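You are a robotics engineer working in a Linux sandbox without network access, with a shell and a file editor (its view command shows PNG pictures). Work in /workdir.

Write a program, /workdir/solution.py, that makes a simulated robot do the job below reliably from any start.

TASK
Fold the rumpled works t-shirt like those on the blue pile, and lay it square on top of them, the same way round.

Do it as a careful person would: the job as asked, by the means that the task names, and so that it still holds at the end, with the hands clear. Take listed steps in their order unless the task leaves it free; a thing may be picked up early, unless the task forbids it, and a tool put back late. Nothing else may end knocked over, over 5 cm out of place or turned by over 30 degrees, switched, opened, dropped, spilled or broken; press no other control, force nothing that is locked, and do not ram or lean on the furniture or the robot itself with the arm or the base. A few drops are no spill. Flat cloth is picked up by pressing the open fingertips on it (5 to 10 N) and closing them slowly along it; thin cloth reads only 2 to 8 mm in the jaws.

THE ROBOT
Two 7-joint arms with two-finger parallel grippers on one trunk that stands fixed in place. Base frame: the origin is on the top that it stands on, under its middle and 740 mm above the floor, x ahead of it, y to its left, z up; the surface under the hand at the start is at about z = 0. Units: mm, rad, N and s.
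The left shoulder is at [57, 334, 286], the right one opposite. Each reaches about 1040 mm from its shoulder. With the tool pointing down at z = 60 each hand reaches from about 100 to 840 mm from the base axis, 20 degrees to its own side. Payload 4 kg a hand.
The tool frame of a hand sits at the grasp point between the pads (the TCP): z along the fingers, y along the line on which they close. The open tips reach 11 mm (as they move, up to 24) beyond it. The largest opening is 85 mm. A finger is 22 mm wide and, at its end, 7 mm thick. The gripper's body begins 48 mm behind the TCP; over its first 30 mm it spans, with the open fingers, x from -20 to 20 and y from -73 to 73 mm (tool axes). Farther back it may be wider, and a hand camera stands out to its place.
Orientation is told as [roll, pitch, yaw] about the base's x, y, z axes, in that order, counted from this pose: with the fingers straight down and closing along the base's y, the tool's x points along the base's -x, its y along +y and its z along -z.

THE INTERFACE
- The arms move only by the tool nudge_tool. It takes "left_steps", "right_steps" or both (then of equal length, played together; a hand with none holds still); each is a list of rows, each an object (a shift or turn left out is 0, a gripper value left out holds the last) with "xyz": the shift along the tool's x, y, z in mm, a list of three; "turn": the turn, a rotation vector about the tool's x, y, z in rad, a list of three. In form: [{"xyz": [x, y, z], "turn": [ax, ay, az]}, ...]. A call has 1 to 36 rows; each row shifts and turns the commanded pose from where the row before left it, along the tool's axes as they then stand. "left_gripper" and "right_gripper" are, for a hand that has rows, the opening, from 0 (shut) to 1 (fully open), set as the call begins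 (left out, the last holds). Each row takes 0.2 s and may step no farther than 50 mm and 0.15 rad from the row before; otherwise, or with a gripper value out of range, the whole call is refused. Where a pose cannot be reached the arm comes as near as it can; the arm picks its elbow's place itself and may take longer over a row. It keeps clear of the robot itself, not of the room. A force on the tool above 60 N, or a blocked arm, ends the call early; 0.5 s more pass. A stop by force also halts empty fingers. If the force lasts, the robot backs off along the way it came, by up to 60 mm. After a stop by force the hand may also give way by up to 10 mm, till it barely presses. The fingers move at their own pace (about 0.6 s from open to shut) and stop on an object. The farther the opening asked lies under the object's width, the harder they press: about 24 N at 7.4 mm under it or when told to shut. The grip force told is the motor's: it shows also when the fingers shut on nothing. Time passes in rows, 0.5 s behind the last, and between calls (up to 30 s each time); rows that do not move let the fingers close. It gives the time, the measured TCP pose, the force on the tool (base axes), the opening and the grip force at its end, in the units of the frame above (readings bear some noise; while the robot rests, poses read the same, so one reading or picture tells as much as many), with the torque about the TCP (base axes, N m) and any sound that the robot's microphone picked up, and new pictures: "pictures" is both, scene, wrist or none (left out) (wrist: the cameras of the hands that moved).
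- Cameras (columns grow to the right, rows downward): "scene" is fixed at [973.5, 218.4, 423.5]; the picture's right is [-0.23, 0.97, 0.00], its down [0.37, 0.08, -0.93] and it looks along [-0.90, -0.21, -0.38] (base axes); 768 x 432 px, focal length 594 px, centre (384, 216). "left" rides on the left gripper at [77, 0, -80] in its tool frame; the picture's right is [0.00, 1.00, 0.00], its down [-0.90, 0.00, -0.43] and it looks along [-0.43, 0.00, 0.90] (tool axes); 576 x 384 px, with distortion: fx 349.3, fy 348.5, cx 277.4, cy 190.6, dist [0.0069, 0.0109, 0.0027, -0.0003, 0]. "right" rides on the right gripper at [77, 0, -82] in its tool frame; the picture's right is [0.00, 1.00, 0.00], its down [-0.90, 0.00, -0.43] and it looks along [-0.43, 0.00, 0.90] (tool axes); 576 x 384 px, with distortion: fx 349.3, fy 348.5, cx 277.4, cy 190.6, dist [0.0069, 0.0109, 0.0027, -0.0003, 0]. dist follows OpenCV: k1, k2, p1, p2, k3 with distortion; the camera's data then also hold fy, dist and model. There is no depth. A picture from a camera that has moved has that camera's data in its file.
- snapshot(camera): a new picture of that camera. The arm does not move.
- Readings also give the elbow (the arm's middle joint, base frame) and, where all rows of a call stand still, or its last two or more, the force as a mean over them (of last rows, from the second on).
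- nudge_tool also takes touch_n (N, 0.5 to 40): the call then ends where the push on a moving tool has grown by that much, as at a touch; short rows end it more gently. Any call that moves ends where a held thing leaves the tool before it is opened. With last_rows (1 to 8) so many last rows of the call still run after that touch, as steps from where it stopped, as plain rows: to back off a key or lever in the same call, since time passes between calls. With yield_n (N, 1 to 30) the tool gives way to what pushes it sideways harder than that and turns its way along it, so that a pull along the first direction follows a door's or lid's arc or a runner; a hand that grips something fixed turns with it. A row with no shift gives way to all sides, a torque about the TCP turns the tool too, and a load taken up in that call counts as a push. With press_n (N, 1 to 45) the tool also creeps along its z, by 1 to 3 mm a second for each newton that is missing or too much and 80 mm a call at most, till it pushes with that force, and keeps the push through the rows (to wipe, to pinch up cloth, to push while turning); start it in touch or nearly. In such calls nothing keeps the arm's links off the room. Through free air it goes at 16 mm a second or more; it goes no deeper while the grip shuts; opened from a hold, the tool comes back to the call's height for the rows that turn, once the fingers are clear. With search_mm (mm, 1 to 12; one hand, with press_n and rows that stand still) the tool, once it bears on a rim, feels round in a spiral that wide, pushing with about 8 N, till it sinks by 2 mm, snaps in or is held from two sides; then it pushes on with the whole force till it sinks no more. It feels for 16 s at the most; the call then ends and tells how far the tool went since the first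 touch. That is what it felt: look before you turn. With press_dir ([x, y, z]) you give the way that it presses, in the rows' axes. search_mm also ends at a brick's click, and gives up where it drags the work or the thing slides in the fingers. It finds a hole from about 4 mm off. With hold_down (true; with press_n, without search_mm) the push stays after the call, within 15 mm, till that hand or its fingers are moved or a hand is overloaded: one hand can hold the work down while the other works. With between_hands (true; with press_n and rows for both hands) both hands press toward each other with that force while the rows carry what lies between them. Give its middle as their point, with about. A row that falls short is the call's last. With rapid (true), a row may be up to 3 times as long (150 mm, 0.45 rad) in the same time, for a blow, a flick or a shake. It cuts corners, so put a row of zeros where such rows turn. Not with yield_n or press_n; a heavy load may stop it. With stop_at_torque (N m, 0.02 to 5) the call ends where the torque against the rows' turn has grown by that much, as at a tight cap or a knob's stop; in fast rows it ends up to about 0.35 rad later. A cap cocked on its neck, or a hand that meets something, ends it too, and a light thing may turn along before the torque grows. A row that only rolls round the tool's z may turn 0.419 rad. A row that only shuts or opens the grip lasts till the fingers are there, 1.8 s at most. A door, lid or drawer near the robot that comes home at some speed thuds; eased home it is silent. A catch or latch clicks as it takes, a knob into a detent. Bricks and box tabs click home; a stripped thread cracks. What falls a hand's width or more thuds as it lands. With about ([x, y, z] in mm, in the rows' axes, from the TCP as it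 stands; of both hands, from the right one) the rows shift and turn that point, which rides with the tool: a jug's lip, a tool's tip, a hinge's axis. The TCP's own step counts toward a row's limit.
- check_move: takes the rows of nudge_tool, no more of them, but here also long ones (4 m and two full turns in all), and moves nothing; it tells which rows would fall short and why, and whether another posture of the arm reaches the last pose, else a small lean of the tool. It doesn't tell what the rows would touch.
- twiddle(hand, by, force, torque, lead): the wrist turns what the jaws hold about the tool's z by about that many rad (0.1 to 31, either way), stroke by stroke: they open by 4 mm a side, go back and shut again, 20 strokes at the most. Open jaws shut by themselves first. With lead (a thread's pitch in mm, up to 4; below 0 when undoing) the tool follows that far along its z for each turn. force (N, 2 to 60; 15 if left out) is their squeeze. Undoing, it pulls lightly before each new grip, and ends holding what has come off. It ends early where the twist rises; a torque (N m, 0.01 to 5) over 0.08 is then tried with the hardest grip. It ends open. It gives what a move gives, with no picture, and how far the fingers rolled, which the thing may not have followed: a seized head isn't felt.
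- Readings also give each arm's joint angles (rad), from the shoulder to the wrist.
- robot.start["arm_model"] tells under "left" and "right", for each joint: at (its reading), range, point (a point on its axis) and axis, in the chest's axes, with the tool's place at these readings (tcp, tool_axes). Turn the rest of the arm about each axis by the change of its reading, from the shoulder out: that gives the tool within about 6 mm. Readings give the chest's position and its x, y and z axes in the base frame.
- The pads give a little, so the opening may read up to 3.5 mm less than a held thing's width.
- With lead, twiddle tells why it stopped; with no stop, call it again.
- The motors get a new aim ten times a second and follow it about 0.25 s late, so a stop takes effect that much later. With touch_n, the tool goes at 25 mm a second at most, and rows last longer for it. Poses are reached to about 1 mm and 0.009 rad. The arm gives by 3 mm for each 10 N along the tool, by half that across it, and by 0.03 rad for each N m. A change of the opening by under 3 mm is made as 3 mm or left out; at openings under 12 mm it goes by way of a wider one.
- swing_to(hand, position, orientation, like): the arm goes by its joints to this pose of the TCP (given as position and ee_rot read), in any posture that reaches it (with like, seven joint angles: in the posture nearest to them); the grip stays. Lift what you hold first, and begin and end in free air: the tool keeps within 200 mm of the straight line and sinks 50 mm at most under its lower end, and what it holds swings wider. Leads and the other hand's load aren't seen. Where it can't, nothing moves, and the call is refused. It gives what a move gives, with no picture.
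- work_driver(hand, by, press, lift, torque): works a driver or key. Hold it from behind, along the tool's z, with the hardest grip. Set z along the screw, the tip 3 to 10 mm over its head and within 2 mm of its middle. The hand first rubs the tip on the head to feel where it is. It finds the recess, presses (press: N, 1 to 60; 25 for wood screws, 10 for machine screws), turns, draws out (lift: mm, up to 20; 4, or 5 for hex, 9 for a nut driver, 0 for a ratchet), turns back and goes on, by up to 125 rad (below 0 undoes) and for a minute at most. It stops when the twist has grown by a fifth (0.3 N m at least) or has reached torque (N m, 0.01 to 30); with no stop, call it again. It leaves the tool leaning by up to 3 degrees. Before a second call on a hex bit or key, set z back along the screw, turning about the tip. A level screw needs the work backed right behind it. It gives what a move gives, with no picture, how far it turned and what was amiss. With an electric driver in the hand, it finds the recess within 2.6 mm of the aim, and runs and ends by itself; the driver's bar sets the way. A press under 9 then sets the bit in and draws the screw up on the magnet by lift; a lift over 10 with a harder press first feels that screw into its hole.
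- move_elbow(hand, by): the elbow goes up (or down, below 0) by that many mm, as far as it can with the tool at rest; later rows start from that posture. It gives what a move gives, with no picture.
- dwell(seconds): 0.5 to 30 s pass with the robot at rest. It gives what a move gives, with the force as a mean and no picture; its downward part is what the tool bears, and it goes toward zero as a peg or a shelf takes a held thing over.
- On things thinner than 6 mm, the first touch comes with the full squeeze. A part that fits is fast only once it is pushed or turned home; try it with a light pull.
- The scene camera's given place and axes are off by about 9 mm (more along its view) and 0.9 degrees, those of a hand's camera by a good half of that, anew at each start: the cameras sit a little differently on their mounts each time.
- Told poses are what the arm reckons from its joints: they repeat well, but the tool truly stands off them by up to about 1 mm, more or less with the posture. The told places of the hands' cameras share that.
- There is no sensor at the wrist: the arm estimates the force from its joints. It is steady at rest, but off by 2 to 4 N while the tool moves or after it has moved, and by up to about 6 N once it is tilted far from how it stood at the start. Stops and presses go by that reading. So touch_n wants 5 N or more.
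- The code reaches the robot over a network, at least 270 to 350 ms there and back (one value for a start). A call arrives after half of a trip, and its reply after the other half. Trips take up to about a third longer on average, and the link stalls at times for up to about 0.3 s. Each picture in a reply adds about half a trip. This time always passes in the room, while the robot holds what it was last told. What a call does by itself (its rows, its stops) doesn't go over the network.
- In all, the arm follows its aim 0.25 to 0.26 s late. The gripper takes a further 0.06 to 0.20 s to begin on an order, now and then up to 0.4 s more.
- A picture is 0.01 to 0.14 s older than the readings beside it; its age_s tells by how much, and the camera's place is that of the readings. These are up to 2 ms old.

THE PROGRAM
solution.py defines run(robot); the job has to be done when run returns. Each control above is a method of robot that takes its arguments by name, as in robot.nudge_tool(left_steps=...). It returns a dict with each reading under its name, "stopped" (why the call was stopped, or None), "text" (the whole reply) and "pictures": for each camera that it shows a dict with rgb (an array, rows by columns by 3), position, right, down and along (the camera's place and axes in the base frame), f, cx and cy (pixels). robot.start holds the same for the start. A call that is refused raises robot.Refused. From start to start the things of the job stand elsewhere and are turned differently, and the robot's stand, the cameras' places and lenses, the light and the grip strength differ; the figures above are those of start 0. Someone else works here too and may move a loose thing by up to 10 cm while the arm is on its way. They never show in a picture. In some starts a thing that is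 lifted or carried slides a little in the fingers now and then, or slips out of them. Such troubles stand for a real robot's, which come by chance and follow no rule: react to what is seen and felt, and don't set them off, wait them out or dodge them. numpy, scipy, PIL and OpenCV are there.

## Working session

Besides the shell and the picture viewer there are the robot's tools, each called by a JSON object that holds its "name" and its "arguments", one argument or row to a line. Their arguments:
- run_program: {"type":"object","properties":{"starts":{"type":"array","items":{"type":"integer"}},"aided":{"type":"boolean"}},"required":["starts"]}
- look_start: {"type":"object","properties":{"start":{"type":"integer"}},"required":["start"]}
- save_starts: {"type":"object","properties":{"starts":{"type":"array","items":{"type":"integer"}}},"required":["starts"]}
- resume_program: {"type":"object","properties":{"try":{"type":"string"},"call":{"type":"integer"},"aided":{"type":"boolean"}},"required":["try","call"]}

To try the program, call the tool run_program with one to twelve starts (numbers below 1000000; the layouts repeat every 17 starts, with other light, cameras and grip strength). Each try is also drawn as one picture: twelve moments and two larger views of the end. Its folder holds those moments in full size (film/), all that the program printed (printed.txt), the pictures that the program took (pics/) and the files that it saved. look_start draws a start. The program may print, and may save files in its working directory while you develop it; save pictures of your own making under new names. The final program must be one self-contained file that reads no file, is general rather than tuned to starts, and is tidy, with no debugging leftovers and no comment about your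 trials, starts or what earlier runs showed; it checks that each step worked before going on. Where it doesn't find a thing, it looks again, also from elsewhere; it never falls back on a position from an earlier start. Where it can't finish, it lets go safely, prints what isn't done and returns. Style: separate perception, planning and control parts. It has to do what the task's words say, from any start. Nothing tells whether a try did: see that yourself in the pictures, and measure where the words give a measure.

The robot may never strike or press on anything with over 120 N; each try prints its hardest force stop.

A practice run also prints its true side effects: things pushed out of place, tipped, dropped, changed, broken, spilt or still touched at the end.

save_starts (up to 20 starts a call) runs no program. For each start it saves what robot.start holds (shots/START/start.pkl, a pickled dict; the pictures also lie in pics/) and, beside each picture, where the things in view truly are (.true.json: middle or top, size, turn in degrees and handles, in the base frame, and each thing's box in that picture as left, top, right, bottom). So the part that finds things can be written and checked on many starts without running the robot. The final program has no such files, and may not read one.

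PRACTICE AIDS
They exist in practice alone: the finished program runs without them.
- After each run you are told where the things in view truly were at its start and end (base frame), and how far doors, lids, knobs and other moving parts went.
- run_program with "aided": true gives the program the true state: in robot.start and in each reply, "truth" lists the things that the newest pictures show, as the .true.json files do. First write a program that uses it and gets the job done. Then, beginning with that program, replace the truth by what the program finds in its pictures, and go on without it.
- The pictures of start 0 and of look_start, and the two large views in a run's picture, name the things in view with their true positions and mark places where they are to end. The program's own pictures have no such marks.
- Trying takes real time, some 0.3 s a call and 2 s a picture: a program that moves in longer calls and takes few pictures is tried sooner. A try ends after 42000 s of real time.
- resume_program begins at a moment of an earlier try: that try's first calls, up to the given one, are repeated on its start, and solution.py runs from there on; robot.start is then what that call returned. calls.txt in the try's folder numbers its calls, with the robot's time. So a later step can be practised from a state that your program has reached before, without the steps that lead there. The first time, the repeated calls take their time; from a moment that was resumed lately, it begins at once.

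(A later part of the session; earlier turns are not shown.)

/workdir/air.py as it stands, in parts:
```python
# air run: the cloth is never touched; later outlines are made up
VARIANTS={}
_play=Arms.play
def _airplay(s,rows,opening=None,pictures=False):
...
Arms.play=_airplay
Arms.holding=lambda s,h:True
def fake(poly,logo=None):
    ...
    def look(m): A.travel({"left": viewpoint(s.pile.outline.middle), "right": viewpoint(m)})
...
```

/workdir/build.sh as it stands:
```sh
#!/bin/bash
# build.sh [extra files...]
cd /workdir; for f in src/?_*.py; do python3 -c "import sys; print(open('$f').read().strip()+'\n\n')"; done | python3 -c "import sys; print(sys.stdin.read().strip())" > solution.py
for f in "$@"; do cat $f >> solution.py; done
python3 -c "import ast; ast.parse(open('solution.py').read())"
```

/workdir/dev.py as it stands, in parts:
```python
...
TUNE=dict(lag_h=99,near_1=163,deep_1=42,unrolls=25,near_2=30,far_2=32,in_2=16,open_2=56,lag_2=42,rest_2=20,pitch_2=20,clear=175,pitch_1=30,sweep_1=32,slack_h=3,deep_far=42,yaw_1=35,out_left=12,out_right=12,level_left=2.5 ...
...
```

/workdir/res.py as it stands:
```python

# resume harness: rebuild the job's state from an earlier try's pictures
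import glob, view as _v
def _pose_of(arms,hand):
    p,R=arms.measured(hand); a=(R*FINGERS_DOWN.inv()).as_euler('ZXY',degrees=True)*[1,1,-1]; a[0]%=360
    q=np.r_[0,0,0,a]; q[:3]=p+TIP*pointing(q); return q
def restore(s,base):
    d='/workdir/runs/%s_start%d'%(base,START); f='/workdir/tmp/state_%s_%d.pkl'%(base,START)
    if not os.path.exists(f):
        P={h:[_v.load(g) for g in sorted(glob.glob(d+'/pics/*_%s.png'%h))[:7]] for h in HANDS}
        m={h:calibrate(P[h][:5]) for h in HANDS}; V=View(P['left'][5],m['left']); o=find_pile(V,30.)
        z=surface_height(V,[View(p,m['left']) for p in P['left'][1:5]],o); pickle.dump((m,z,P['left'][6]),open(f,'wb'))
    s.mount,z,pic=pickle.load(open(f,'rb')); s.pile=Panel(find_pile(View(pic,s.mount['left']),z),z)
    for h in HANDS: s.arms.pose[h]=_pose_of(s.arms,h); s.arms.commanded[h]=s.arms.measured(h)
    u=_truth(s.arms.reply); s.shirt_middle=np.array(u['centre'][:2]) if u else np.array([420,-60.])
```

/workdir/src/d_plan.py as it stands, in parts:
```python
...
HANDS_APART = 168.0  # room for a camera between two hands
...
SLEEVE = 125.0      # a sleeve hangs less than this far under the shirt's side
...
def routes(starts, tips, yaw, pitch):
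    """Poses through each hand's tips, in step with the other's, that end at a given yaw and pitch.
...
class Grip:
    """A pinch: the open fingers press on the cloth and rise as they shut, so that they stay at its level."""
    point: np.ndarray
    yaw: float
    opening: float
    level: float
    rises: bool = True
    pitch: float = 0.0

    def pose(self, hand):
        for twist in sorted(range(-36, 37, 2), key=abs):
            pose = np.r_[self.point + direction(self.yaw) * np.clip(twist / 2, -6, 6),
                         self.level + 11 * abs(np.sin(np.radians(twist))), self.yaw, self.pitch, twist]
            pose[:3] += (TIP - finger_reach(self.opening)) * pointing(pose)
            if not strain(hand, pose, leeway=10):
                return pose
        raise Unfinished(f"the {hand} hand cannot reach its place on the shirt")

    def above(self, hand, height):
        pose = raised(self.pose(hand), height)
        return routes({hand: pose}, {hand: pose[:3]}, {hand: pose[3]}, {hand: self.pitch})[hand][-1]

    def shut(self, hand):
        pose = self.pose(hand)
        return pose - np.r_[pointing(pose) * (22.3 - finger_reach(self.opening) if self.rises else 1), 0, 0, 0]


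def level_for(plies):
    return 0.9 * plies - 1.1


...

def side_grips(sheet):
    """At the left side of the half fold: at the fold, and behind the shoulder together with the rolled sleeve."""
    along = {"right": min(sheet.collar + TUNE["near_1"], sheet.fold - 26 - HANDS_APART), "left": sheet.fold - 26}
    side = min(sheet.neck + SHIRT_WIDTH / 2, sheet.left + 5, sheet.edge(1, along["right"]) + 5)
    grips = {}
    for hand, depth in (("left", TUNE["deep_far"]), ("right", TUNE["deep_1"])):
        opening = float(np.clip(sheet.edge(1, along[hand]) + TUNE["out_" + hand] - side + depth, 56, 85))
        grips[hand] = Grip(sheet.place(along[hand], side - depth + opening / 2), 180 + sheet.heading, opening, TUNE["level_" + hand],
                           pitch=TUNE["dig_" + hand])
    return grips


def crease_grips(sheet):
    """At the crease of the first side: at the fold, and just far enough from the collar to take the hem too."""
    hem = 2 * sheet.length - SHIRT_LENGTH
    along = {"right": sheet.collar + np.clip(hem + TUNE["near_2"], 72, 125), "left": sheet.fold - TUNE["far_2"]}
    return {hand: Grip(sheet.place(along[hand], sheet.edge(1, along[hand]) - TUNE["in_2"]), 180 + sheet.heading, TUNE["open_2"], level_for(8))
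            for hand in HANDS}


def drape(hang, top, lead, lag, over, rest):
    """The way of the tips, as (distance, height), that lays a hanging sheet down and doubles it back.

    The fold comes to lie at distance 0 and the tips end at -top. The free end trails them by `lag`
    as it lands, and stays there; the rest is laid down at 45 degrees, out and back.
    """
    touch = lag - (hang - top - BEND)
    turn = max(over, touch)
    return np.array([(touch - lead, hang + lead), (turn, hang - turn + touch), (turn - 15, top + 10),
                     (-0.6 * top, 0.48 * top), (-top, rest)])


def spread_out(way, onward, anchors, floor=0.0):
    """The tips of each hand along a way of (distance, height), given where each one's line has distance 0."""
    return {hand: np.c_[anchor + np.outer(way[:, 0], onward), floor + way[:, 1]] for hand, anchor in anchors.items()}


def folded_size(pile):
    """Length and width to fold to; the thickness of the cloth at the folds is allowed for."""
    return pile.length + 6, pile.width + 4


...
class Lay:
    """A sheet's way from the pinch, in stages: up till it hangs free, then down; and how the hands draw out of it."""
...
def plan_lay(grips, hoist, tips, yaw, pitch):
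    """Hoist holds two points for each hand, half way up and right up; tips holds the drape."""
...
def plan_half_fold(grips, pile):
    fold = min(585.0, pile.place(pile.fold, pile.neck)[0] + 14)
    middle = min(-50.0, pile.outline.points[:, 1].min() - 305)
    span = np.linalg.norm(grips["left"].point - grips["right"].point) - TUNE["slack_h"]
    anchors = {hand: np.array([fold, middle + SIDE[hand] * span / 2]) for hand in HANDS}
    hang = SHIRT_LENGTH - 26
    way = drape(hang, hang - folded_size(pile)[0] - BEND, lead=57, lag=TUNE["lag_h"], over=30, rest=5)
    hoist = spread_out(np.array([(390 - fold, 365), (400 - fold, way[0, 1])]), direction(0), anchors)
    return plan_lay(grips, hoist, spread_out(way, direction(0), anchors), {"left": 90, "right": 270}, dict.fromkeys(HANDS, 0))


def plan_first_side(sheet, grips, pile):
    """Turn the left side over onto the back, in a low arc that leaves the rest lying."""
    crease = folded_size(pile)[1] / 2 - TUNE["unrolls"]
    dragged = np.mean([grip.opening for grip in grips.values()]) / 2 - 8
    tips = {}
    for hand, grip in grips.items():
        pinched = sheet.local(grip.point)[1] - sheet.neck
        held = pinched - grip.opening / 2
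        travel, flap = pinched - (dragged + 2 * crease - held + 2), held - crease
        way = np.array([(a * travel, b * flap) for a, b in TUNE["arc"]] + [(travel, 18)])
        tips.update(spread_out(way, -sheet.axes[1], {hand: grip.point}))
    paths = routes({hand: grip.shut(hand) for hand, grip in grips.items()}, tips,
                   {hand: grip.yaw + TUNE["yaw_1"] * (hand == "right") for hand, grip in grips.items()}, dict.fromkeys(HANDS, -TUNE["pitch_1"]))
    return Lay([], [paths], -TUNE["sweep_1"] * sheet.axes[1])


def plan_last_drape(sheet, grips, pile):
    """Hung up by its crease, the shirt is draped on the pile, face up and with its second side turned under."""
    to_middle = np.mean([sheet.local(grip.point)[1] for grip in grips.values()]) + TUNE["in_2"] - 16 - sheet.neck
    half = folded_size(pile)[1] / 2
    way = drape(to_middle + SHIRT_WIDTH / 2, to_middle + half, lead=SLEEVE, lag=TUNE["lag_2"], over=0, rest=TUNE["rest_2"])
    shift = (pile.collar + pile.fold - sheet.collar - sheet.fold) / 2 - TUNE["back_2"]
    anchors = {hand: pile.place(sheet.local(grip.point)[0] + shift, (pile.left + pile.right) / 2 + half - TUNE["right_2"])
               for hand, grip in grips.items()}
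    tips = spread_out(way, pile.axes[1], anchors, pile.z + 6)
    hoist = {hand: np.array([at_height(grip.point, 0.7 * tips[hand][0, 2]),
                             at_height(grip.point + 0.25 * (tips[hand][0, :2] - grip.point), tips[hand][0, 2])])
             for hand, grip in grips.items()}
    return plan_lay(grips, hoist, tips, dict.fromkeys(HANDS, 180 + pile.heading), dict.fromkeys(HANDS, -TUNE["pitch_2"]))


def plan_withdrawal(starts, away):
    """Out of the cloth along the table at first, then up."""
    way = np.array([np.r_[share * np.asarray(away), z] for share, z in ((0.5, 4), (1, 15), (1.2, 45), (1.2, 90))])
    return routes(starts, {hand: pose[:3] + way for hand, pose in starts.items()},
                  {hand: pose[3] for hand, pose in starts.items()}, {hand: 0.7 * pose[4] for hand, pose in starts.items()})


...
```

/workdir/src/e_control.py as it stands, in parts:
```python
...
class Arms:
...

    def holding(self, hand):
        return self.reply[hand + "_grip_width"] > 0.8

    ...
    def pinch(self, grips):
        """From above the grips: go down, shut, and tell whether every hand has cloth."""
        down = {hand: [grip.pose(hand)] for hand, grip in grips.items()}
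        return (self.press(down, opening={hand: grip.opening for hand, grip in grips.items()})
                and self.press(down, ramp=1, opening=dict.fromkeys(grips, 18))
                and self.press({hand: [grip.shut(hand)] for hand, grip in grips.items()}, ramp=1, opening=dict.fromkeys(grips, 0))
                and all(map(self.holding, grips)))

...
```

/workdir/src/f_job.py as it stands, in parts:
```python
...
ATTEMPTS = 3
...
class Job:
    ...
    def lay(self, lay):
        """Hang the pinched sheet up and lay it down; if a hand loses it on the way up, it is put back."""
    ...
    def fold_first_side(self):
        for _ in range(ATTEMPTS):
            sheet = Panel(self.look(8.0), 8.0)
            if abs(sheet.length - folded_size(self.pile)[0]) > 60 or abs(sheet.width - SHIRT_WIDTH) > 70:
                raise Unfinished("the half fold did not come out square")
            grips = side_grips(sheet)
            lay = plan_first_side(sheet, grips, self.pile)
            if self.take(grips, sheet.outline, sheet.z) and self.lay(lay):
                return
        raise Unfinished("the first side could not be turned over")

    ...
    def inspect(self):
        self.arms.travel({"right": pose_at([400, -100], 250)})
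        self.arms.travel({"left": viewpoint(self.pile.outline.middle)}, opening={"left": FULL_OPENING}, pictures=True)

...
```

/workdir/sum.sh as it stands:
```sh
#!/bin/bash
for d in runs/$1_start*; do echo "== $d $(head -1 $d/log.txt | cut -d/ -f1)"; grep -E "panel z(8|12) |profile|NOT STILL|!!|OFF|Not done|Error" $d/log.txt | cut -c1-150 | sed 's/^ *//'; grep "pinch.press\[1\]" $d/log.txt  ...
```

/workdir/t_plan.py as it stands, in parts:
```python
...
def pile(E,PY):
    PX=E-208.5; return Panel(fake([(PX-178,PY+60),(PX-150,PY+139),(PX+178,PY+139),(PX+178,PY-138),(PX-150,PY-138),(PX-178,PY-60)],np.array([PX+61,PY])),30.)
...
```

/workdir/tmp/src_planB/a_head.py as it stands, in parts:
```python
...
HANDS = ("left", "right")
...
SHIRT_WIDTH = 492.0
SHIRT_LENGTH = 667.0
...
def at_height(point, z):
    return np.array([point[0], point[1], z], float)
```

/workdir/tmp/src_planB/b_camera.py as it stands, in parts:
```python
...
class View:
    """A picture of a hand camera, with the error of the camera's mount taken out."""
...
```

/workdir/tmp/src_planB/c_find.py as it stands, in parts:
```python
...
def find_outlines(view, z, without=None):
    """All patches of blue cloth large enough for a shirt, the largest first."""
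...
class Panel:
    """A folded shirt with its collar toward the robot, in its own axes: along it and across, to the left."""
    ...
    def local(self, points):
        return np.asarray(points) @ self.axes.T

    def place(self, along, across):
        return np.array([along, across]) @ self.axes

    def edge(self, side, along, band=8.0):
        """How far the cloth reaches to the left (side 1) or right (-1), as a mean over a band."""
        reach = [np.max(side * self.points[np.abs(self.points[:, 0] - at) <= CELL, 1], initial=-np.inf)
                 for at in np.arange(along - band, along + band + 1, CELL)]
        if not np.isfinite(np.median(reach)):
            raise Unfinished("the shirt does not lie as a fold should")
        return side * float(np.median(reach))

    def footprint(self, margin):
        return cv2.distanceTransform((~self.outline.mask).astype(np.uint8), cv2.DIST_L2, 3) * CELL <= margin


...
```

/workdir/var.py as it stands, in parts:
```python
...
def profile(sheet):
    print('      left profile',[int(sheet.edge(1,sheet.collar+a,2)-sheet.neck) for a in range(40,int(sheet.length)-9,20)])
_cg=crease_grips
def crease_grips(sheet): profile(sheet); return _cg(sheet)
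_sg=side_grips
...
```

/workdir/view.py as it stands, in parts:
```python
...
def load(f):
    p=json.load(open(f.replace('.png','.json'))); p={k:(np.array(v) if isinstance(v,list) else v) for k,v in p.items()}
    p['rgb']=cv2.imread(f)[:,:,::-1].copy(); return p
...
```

View /workdir/tmp/m.png

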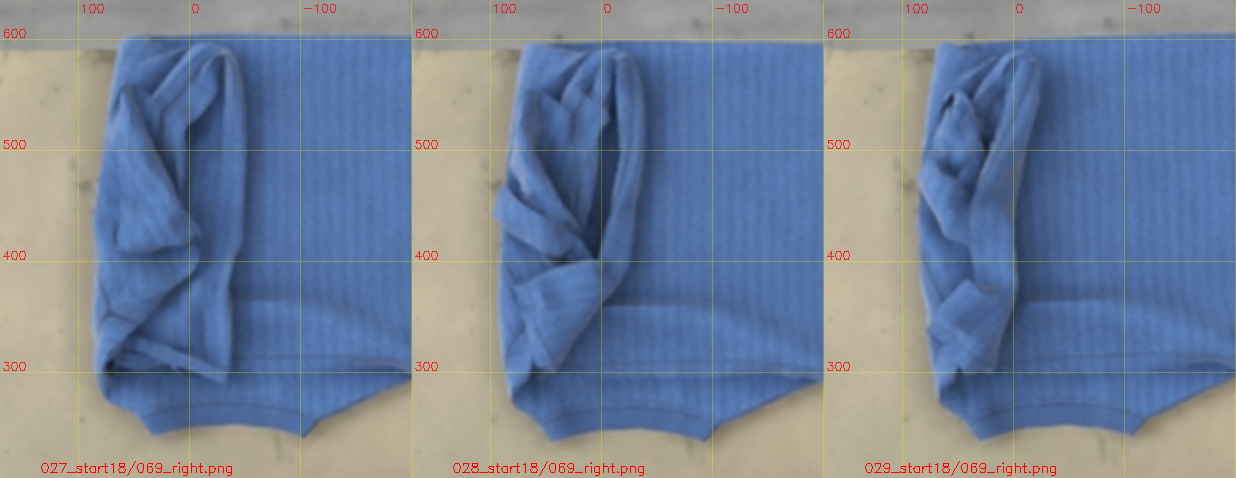

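```bash
cd /workdir; python3 - <<'E'
p='src/d_plan.py'; s=open(p).read()
s=s.replace('''    pitch: float = 0.0
''','''    pitch: float = 0.0
    least: float = 0.8      # the jaws read more than this when they hold all that they should
''')
old=s[s.index("def side_grips(sheet):"):s.index("def drape(")]
s=s.replace(old,'''def side_grips(sheet):
    """At the left side of the half fold: at the fold, and at the rolled sleeve; the outer fingers scoop along the table."""
    along = {"right": min(sheet.collar + TUNE["near_1"], sheet.fold - 26 - HANDS_APART), "left": sheet.fold - 26}
    inner = min(sheet.neck + SHIRT_WIDTH / 2, sheet.left + 5, sheet.edge(1, along["right"]) + 5) - TUNE["deep_1"]
    grips = {}
    for hand, pitch in (("left", 4), ("right", 8)):
        opening = float(np.clip(sheet.edge(1, along[hand]) + 12 - inner, 56, 85))
        grips[hand] = Grip(sheet.place(along[hand], inner + opening / 2), 180 + sheet.heading, opening, level_for(4), pitch=pitch)
    return grips


def crease_grips(sheet, attempt=0):
    """At the crease of the first side: at the fold, and just far enough from the collar to take the hem too."""
    hem = 2 * sheet.length - SHIRT_LENGTH
    along = {"right": sheet.collar + np.clip(hem + TUNE["near_2"], 72, 125) + 12 * attempt, "left": sheet.fold - TUNE["far_2"]}
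    opening = TUNE["open_2"] + 12 * attempt
    return {hand: Grip(sheet.place(along[hand], sheet.edge(1, along[hand]) + 12 - opening / 2), 180 + sheet.heading, opening,
                       level_for(8), least=5.4 if attempt < 2 else 0.8) for hand in HANDS}


''')
old=s[s.index("def plan_first_side("):s.index("def plan_withdrawal(")]
s=s.replace(old,'''def plan_first_side(sheet, grips, pile):
    """Turn the left side over onto the back, in a low arc that leaves the rest lying.

    The near hand turns as it goes, so that the corner of the hem swings over ahead of it.
    """
    dragged = np.mean([grip.opening for grip in grips.values()]) / 2 - 8
    tips = {}
    for hand, grip in grips.items():
        crease = folded_size(pile)[1] / 2 - TUNE["unrolls_" + hand]
        pinched = sheet.local(grip.point)[1] - sheet.neck
        held = pinched - grip.opening / 2
        travel, flap = pinched - (dragged + 2 * crease - held + 2), held - crease
        way = np.array([(0.06 * travel, 0.38 * flap), (0.35 * travel, 0.85 * flap), (0.7 * travel, 0.76 * flap), (travel, 18)])
        tips.update(spread_out(way, -sheet.axes[1], {hand: grip.point}))
    paths = routes({hand: grip.shut(hand) for hand, grip in grips.items()}, tips,
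                   {"left": grips["left"].yaw, "right": grips["right"].yaw + TUNE["yaw_1"]}, dict.fromkeys(HANDS, -TUNE["pitch_1"]))
    return Lay([], [paths], -TUNE["sweep_1"] * sheet.axes[1])


def plan_last_drape(sheet, grips, pile):
    """Hung up by its crease, the shirt is draped on the pile, face up and with its second side turned under."""
    half = folded_size(pile)[1] / 2
    shift = (pile.collar + pile.fold - sheet.collar - sheet.fold) / 2 - TUNE["back_2"]
    tips, hoist = {}, {}
    for hand, grip in grips.items():
        along, across = sheet.local(grip.point)
        to_middle = across + 28 - grip.opening / 2 - sheet.neck
        way = drape(to_middle + SHIRT_WIDTH / 2, to_middle + half, lead=SLEEVE, lag=TUNE["lag_2"], over=0, rest=TUNE["rest_2"])
        anchor = pile.place(along + shift, (pile.left + pile.right) / 2 + half - TUNE["right_2"])
        tips.update(spread_out(way, pile.axes[1], {hand: anchor}, pile.z + 6))
        hoist[hand] = np.array([at_height(grip.point, 0.7 * tips[hand][0, 2]),
                                at_height(grip.point + 0.25 * (tips[hand][0, :2] - grip.point), tips[hand][0, 2])])
    return plan_lay(grips, hoist, tips, dict.fromkeys(HANDS, 180 + pile.heading), dict.fromkeys(HANDS, -TUNE["pitch_2"]))


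''')
open(p,'w').write(s)
p='src/e_control.py'; s=open(p).read()
s=s.replace("""                and all(map(self.holding, grips)))""","""                and all(self.holding(hand, grip.least) for hand, grip in grips.items()))""")
s=s.replace("""    def holding(self, hand):
        return self.reply[hand + "_grip_width"] > 0.8""","""    def holding(self, hand, least=0.8):
        return self.reply[hand + "_grip_width"] > least""")
open(p,'w').write(s)
p='src/f_job.py'; s=open(p).read()
s=s.replace("""        for _ in range(ATTEMPTS):
            sheet = Panel(self.look(12.0), 12.0)
            grips = crease_grips(sheet)""","""        for attempt in range(ATTEMPTS + 1):
            sheet = Panel(self.look(12.0), 12.0)
            grips = crease_grips(sheet, min(attempt, 2))""")
open(p,'w').write(s)
p='dev.py'; s=open(p).read()
import re
s=re.sub(r"TUNE=dict\(.*\n","TUNE=dict(lag_h=99,slack_h=3,near_1=163,deep_1=42,unrolls_right=29,unrolls_left=19,yaw_1=35,pitch_1=30,sweep_1=32,near_2=30,far_2=32,open_2=56,lag_2=42,rest_2=20,pitch_2=20,back_2=8,right_2=4,clear=175)\n",s)
open(p,'w').write(s)
p='var.py'; s=open(p).read()
s=re.sub(r"VARIANTS=.*\n","VARIANTS={}\n",s,1).replace("def crease_grips(sheet): profile(sheet); return _cg(sheet)","def crease_grips(sheet,*a): profile(sheet); return _cg(sheet,*a)")
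open(p,'w').write(s)
p='air.py'; s=open(p).read()
s=s.replace("lambda s,h:True","lambda s,h,l=0:True")
open(p,'w').write(s)
E
./build.sh dev.py air.py; python3 t_plan.py | head -7; ./build.sh dev.py var.py
```

```text
685 524
H rows [12, 13, 15, 11] strain [0.4, 0.2] crowd 0 grips [244 267 -12  97   0  20] [ 302 -198  -17  277    0    0]
     end [321 177   5  90   0   1] [ 321 -276    5  270   -1    2] release strain [0.0, 0.1] crowd 0 rows 5
G1 rows [9] strain [0.0, 0.0] crowd 2 grips [574 175 -16 180   4   0] [399 186 -24 180   8   0]
     end [574  13  18 180 -22   5] [399  -7  18 215 -27 -14] release strain [0.0, 0.0] crowd 1 rows 5
G2 rows [11, 14, 9, 10] strain [0.2, 1.5] crowd 3 grips [568  76 -13 180   0   0] [327  76 -13 180   0   0]
     end [618 410  56 180 -16  -1] [377 410  56 180 -26  -1] release strain [0.0, 0.0] crowd 3 rows 5
<stdin>:84: DeprecationWarning: 'count' is passed as positional argument
```

{"name": "run_program", "arguments": {
  "starts": [35,39,46,48,23,24],
  "aided": true
}}

```text
start 35: the program ran to its end; ended at 199 s after 63 calls; force stops 0; side effects: none; picture: runs/030_start35/film.png
truly, at the start (base frame, mm): works t-shirt middle [313.0, 13.0, 12.0], its own corners (two of the hem, then the upper outer ends) [[217.0, 211.0, 2.0], [298.0, -279.0, 2.0], [364.0, 7.0, 34.0], [459.0, 39.0, 28.0]], the middle of its top edge [109.0, 68.0, 2.0], 37% lying open; folded works t-shirt middle [377.0, 474.0, 29.0], turned 91.0 degrees; folded works t-shirt middle [359.0, 469.0, 9.0], turned 89.0 degrees
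truly, at the end (base frame, mm): works t-shirt middle [390.0, 464.0, 52.0], its own corners (two of the hem, then the upper outer ends) [[253.0, 435.0, 41.0], [231.0, 554.0, 41.0], [339.0, 449.0, 40.0], [389.0, 435.0, 40.0]], the middle of its top edge [202.0, 467.0, 41.0], 32% lying open; folded works t-shirt middle [377.0, 474.0, 29.0], turned 91.0 degrees; folded works t-shirt middle [359.0, 469.0, 9.0], turned 89.0 degrees
      cloth [[253, 435, 41], [231, 554, 41], [339, 449, 40], [389, 435, 40]] neck [202.0, 467.0, 41.0] top 89.0 c [390.0, 464.0, 52.0] size None

start 39: the program ran to its end; ended at 195 s after 63 calls; force stops 0; side effects: none; picture: runs/030_start39/film.png
truly, at the start (base frame, mm): works t-shirt middle [457.0, 116.0, 12.0], its own corners (two of the hem, then the upper outer ends) [[390.0, 326.0, 2.0], [401.0, -171.0, 2.0], [507.0, 103.0, 34.0], [606.0, 121.0, 28.0]], the middle of its top edge [263.0, 200.0, 2.0], 37% lying open; folded works t-shirt middle [477.0, 524.0, 29.0], turned 91.0 degrees; folded works t-shirt middle [459.0, 519.0, 9.0], turned 89.0 degrees
truly, at the end (base frame, mm): works t-shirt middle [495.0, 515.0, 51.0], its own corners (two of the hem, then the upper outer ends) [[351.0, 467.0, 41.0], [354.0, 564.0, 41.0], [450.0, 483.0, 40.0], [487.0, 495.0, 56.0]], the middle of its top edge [304.0, 526.0, 41.0], 30% lying open; folded works t-shirt middle [477.0, 524.0, 29.0], turned 91.0 degrees; folded works t-shirt middle [459.0, 519.0, 9.0], turned 89.0 degrees
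      cloth [[351, 467, 41], [354, 564, 41], [450, 483, 40], [487, 495, 56]] neck [304.0, 526.0, 41.0] top 92.0 c [495.0, 515.0, 51.0] size None

start 46: the program ran to its end; ended at 197 s after 63 calls; force stops 0; side effects: none; picture: runs/030_start46/film.png
truly, at the start (base frame, mm): works t-shirt middle [347.0, 38.0, 12.0], its own corners (two of the hem, then the upper outer ends) [[217.0, 216.0, 2.0], [383.0, -253.0, 2.0], [398.0, 41.0, 34.0], [486.0, 89.0, 28.0]], the middle of its top edge [137.0, 56.0, 2.0], 37% lying open; folded works t-shirt middle [427.0, 474.0, 29.0], turned 91.0 degrees; folded works t-shirt middle [409.0, 469.0, 9.0], turned 89.0 degrees
truly, at the end (base frame, mm): works t-shirt middle [438.0, 465.0, 53.0], its own corners (two of the hem, then the upper outer ends) [[306.0, 416.0, 41.0], [286.0, 526.0, 41.0], [391.0, 431.0, 40.0], [393.0, 435.0, 53.0]], the middle of its top edge [250.0, 465.0, 41.0], 29% lying open; folded works t-shirt middle [427.0, 474.0, 29.0], turned 91.0 degrees; folded works t-shirt middle [409.0, 469.0, 9.0], turned 89.0 degrees
      cloth [[306, 416, 41], [286, 526, 41], [391, 431, 40], [393, 435, 53]] neck [250.0, 465.0, 41.0] top 90.0 c [438.0, 465.0, 53.0] size None

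start 48: the program ran to its end; ended at 199 s after 66 calls; force stops 0; side effects: none; picture: runs/030_start48/film.png
truly, at the start (base frame, mm): works t-shirt middle [399.0, -7.0, 12.0], its own corners (two of the hem, then the upper outer ends) [[361.0, 210.0, 2.0], [304.0, -284.0, 2.0], [446.0, -27.0, 34.0], [547.0, -23.0, 28.0]], the middle of its top edge [218.0, 102.0, 2.0], 37% lying open; folded works t-shirt middle [427.0, 474.0, 29.0], turned 91.0 degrees; folded works t-shirt middle [409.0, 469.0, 9.0], turned 89.0 degrees
truly, at the end (base frame, mm): works t-shirt middle [434.0, 475.0, 52.0], its own corners (two of the hem, then the upper outer ends) [[283.0, 427.0, 40.0], [271.0, 543.0, 41.0], [394.0, 445.0, 40.0], [373.0, 474.0, 48.0]], the middle of its top edge [253.0, 479.0, 41.0], 28% lying open; folded works t-shirt middle [427.0, 474.0, 29.0], turned 91.0 degrees; folded works t-shirt middle [409.0, 469.0, 9.0], turned 89.0 degrees
      cloth [[283, 427, 40], [271, 543, 41], [394, 445, 40], [373, 474, 48]] neck [253.0, 479.0, 41.0] top 88.0 c [434.0, 475.0, 52.0] size None

start 23: the program ran to its end; ended at 192 s after 63 calls; force stops 0; side effects: none; picture: runs/030_start23/film.png
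truly, at the start (base frame, mm): works t-shirt middle [427.0, -88.0, 12.0], its own corners (two of the hem, then the upper outer ends) [[368.0, 124.0, 2.0], [360.0, -373.0, 2.0], [477.0, -103.0, 34.0], [576.0, -89.0, 28.0]], the middle of its top edge [237.0, 3.0, 2.0], 37% lying open; folded works t-shirt middle [477.0, 374.0, 29.0], turned 91.0 degrees; folded works t-shirt middle [459.0, 369.0, 9.0], turned 89.0 degrees
truly, at the end (base frame, mm): works t-shirt middle [487.0, 365.0, 53.0], its own corners (two of the hem, then the upper outer ends) [[404.0, 208.0, 22.0], [324.0, 415.0, 41.0], [447.0, 361.0, 40.0], [495.0, 316.0, 48.0]], the middle of its top edge [303.0, 377.0, 41.0], 29% lying open; folded works t-shirt middle [477.0, 374.0, 29.0], turned 91.0 degrees; folded works t-shirt middle [459.0, 369.0, 9.0], turned 89.0 degrees
      cloth [[404, 208, 22], [324, 415, 41], [447, 361, 40], [495, 316, 48]] neck [303.0, 377.0, 41.0] top 97.0 c [487.0, 365.0, 53.0] size None

start 24: the program ran to its end; ended at 198 s after 66 calls; force stops 0; side effects: none; picture: runs/030_start24/film.png
truly, at the start (base frame, mm): works t-shirt middle [316.0, -66.0, 12.0], its own corners (two of the hem, then the upper outer ends) [[233.0, 138.0, 2.0], [282.0, -357.0, 2.0], [366.0, -75.0, 34.0], [463.0, -50.0, 28.0]], the middle of its top edge [116.0, 2.0, 2.0], 37% lying open; folded works t-shirt middle [377.0, 374.0, 29.0], turned 91.0 degrees; folded works t-shirt middle [359.0, 369.0, 9.0], turned 89.0 degrees
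truly, at the end (base frame, mm): works t-shirt middle [392.0, 364.0, 52.0], its own corners (two of the hem, then the upper outer ends) [[246.0, 344.0, 41.0], [252.0, 409.0, 41.0], [356.0, 346.0, 40.0], [393.0, 348.0, 52.0]], the middle of its top edge [204.0, 378.0, 41.0], 29% lying open; folded works t-shirt middle [377.0, 374.0, 29.0], turned 91.0 degrees; folded works t-shirt middle [359.0, 369.0, 9.0], turned 89.0 degrees
      cloth [[246, 344, 41], [252, 409, 41], [356, 346, 40], [393, 348, 52]] neck [204.0, 378.0, 41.0] top 89.0 c [392.0, 364.0, 52.0] size None
```

```bash
cd /workdir; python3 show.py 030; ./sum.sh 030
```

```text
== runs/030_start23 layout 6 None 
panel z8 deg 0.6 collar 250 fold 601 len 351 left 150 right -314 w 464 neck -76 logo None full 0.87 True
left profile [134, 234, 234, 232, 229, 229, 231, 235, 236, 238, 236, 236, 234, 227, 225, 229]
panel z12 deg 1.7 collar 252 fold 603 len 351 left 43 right -299 w 342 neck -67 logo None full 0.85 True
left profile [112, 113, 113, 112, 113, 113, 112, 112, 113, 118, 120, 127, 127, 110, 107, 101]
F0 w85.3 F1 w8.0 F5 w7.6 F9 w3.6 F7 w5.2 F5 w3.6 F7 w6.7 F8 w7.6 
panel z56 deg 1.3 collar 301 fold 655 len 355 left 502 right 223 w 279 neck 367 logo [541.6 375. ] full 0.92 True
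== runs/030_start24 layout 7 None 
panel z8 deg 0.6 collar 232 fold 592 len 360 left 161 right -314 w 475 neck -71 logo None full 0.85 True
left profile [139, 231, 233, 237, 238, 240, 242, 244, 244, 243, 241, 239, 237, 231, 232, 232]
panel z12 deg -0.3 collar 234 fold 594 len 360 left 73 right -283 w 356 neck -49 logo None full 0.83 True
left profile [114, 114, 114, 114, 116, 116, 118, 118, 118, 121, 121, 123, 127, 123, 121, 119]
F0 w85.0 F5 w8.2 F8 w4.3 F5 w3.1 F6 w3.5 F6 w4.7 F9 w9.0 F8 w6.6 
panel z53 deg 1.2 collar 202 fold 559 len 356 left 501 right 227 w 274 neck 367 logo [445.2 369.7] full 0.91 True
== runs/030_start35 layout 1 None 
panel z8 deg -0.1 collar 222 fold 590 len 368 left 169 right -295 w 464 neck -54 logo None full 0.84 True
left profile [128, 152, 232, 232, 230, 230, 234, 242, 240, 236, 230, 228, 224, 222, 220, 222]
panel z12 deg 0.1 collar 228 fold 594 len 366 left 79 right -275 w 354 neck -44 logo None full 0.85 True
left profile [116, 124, 124, 122, 120, 122, 122, 124, 124, 128, 128, 128, 136, 132, 124, 120]
F0 w85.0 F1 w8.2 F11 w3.5 F5 w3.9 F8 w4.7 F4 w3.9 F10 w8.2 F8 w8.6 
panel z50 deg 1.5 collar 200 fold 562 len 361 left 609 right 310 w 298 neck 467 logo [440.8 463.2] full 0.91 False
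== runs/030_start39 layout 5 None 
panel z8 deg -0.6 collar 233 fold 600 len 367 left 192 right -278 w 470 neck -37 logo None full 0.84 True
left profile [134, 162, 228, 228, 229, 231, 245, 245, 248, 238, 238, 236, 235, 231, 229, 229]
panel z12 deg -0.5 collar 237 fold 603 len 367 left 101 right -257 w 358 neck -21 logo None full 0.86 True
left profile [117, 125, 125, 123, 119, 120, 122, 122, 122, 122, 124, 125, 125, 123, 121, 119]
F0 w85.2 F0 w8.0 F7 w6.5 F5 w3.6 F8 w4.4 F5 w5.3 F9 w7.7 F7 w7.7 
panel z47 deg -0.4 collar 290 fold 651 len 361 left 672 right 390 w 282 neck 538 logo [529.7 535.5] full 0.91 False
== runs/030_start46 layout 12 None 
panel z8 deg 0.6 collar 238 fold 603 len 365 left 169 right -298 w 466 neck -58 logo None full 0.83 True
left profile [125, 181, 235, 233, 230, 232, 236, 240, 242, 240, 237, 235, 233, 229, 225, 232]
panel z12 deg 0.0 collar 242 fold 606 len 364 left 80 right -271 w 351 neck -41 logo None full 0.83 True
left profile [114, 120, 122, 124, 122, 122, 124, 124, 128, 130, 128, 128, 132, 134, 122, 120]
F1 w85.2 F2 w8.0 F12 w4.0 F9 w3.6 F8 w6.8 F4 w6.4 F10 w6.8 F7 w6.8 
panel z50 deg 1.0 collar 246 fold 607 len 362 left 602 right 324 w 278 neck 463 logo [484.8 463.8] full 0.92 False
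== runs/030_start48 layout 14 None 
panel z8 deg 0.3 collar 251 fold 607 len 356 left 191 right -291 w 482 neck -54 logo None full 0.84 True
left profile [139, 235, 235, 233, 235, 239, 245, 247, 246, 248, 254, 260, 246, 246, 244, 238]
panel z12 deg 0.7 collar 254 fold 610 len 356 left 76 right -273 w 349 neck -39 logo None full 0.85 True
left profile [121, 121, 119, 118, 120, 122, 124, 123, 123, 123, 121, 120, 118, 116, 114, 111]
F-1 w85.2 F2 w7.5 F6 w3.9 F9 w3.9 F5 w3.6 F5 w5.1 F7 w6.9 F7 w6.3 
panel z50 deg 1.1 collar 250 fold 608 len 358 left 609 right 331 w 278 neck 471 logo [492.1 475.9] full 0.92 True
```

View /workdir/tmp/m.png

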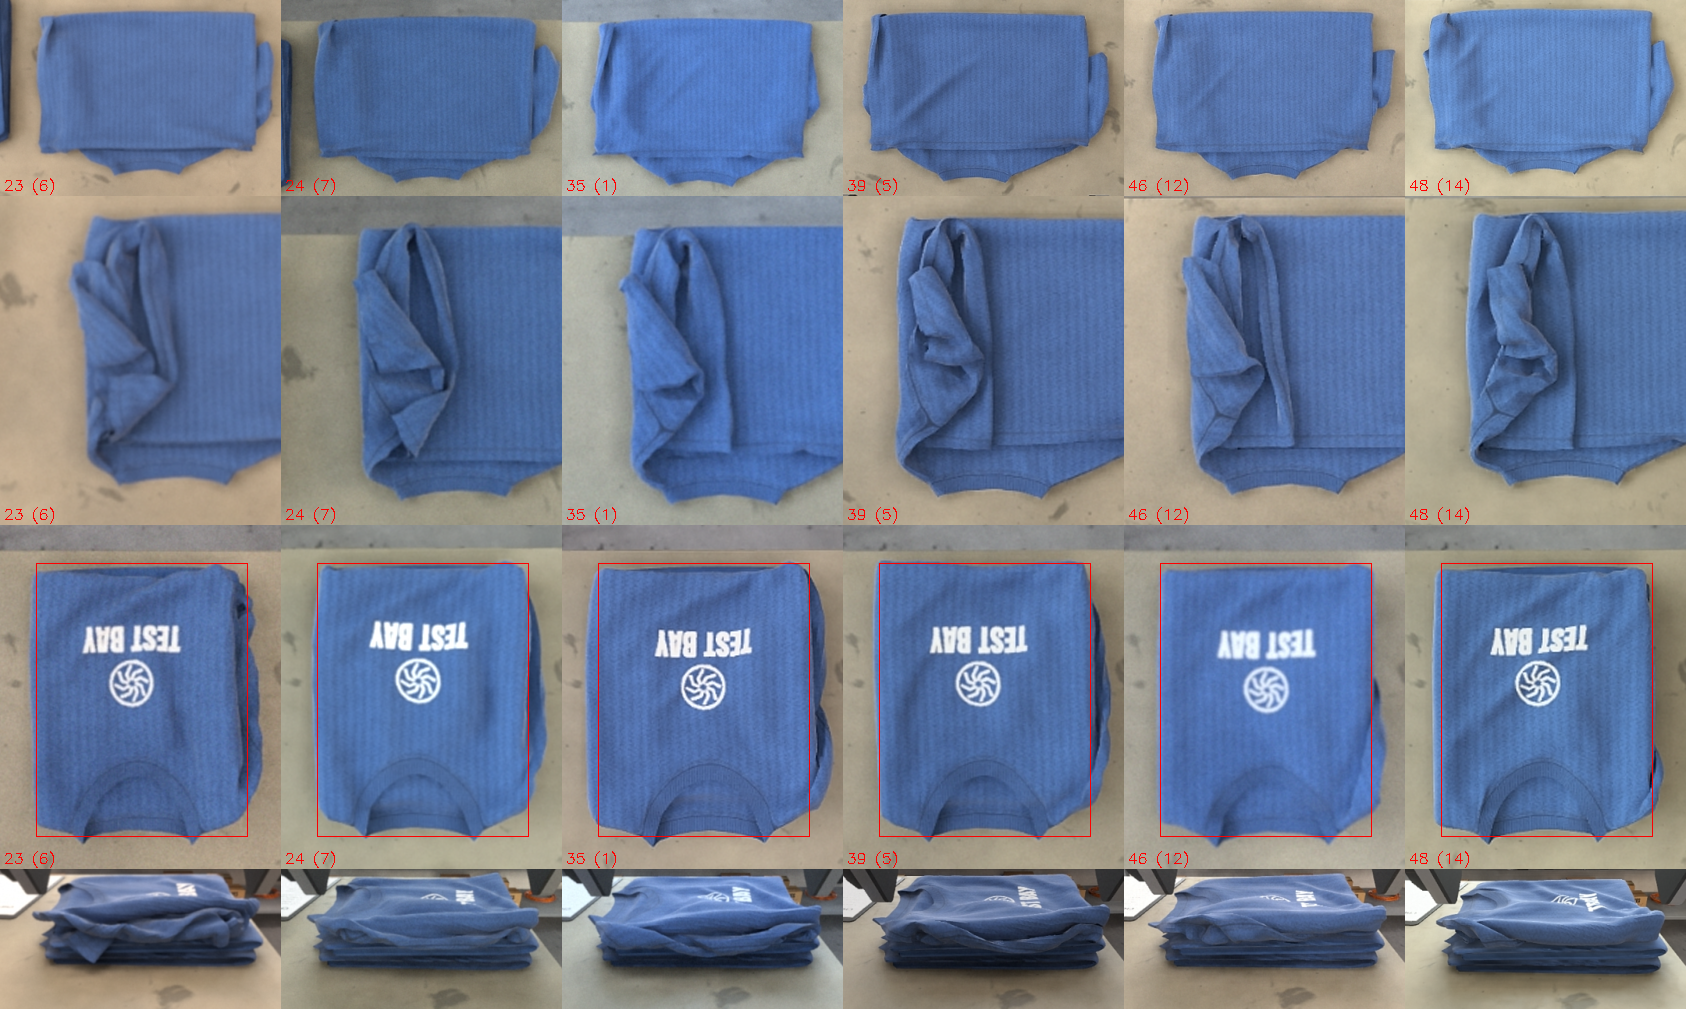

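```bash
cd /workdir; grep -E "lay_on_pile.lay|lay_on_pile.take.pinch" runs/030_start35/log.txt | cut -c1-130; grep "panel z12" runs/030_start35/log.txt; ls runs | tail -2
python3 - <<'E'
p='src/d_plan.py'; s=open(p).read()
s=s.replace('''def drape(hang, top, lead, lag, over, rest):''','''def drape(hang, top, lead, lag, over, back):''')
s=s.replace('''    return np.array([(touch - lead, hang + lead), (turn, hang - turn + touch), (turn - 15, top + 10),
                     (-0.6 * top, 0.48 * top), (-top, rest)])''','''    return np.array([(touch - lead, hang + lead), (turn, hang - turn + touch), (turn - 15, top + 10)]
                    + [(-share * top, height) for share, height in back])''')
s=s.replace('''over=30, rest=5)''','''over=30, back=((0.6, 127), (1, 5)))''')
s=s.replace('''over=0, rest=TUNE["rest_2"])''','''over=0, back=TUNE["way_2"])''')
open(p,'w').write(s)
p='dev.py'; s=open(p).read()
s=s.replace("rest_2=20,","way_2=((0.6,118),(1,20)),")
open(p,'w').write(s)
E
cat > x4.py <<'E'

BASE,FIRST='030',31
VS=[dict(way_2=((0.5,88),(0.75,45),(1,22))),dict(way_2=((0.42,70),(0.62,36),(1,26)),pitch_2=35),dict(way_2=((0.6,118),(1,20)),pitch_2=45)]
def _do(s):
    v=VS[(RUN-FIRST)%len(VS)]; TUNE.update(v); print(v)
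    restore(s,BASE); A=s.arms
    f=[g for g in sorted(glob.glob('/workdir/runs/%s_start%d/pics/*_right.png'%(BASE,START))) if _v.load(g)['position'][2]>600][-1]
    sheet=Panel(find_outlines(View(_v.load(f),s.mount['right']),12.,without=s.pile.footprint(12))[0],12.)
    grips=crease_grips(sheet); lay=plan_last_drape(sheet,grips,s.pile)
    s.lay(Lay([],lay.down,lay.away)); s.inspect()
Job.do=_do
E
./build.sh dev.py var.py res.py x4.py
```

```text
50 lay_on_pile.take.pinch.press[5] t=161.9 16:06:09  | l [563, 63, 29] F7 w56.9 | r [323, 65, 28] F6 w56.6
51 lay_on_pile.take.pinch.press[1] t=163.3 16:07:59  | l [564, 60, 34] F12 w19.1 | r [324, 65, 31] F12 w19.1
52 lay_on_pile.take.pinch.press[1] t=164.9 16:10:02  | l [563, 61, 35] F10 w8.2 | r [324, 65, 33] F8 w8.6
53 lay_on_pile.lay.carry.move.play[11] t=168.0 16:13:30  | l [560, 70, 397] F0 w7.4 | r [323, 54, 397] F-1 w7.4
54 lay_on_pile.lay.carry.move.play[16] t=172.2 16:17:26  | l [508, 441, 549] F0 w7.0 | r [285, 405, 537] F0 w7.0
55 lay_on_pile.lay.carry.move.play[9] t=175.8 16:21:15  | l [514, 593, 331] F0 w7.0 | r [282, 561, 314] F0 w7.0
56 lay_on_pile.lay.carry.move.play[10] t=179.0 16:24:32  | l [522, 353, 92] F1 w7.0 | r [285, 345, 90] F0 w6.6
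57 lay_on_pile.lay.release.play[7] t=182.6 16:27:48  | l [521, 348, 184] F1 w30.4 | r [285, 335, 181] F-1 w30.0
      panel z12 deg 0.1 collar 228 fold 594 len 366 left 79 right -275 w 354 neck -44 logo None full 0.85 True
030_start46
030_start48
```

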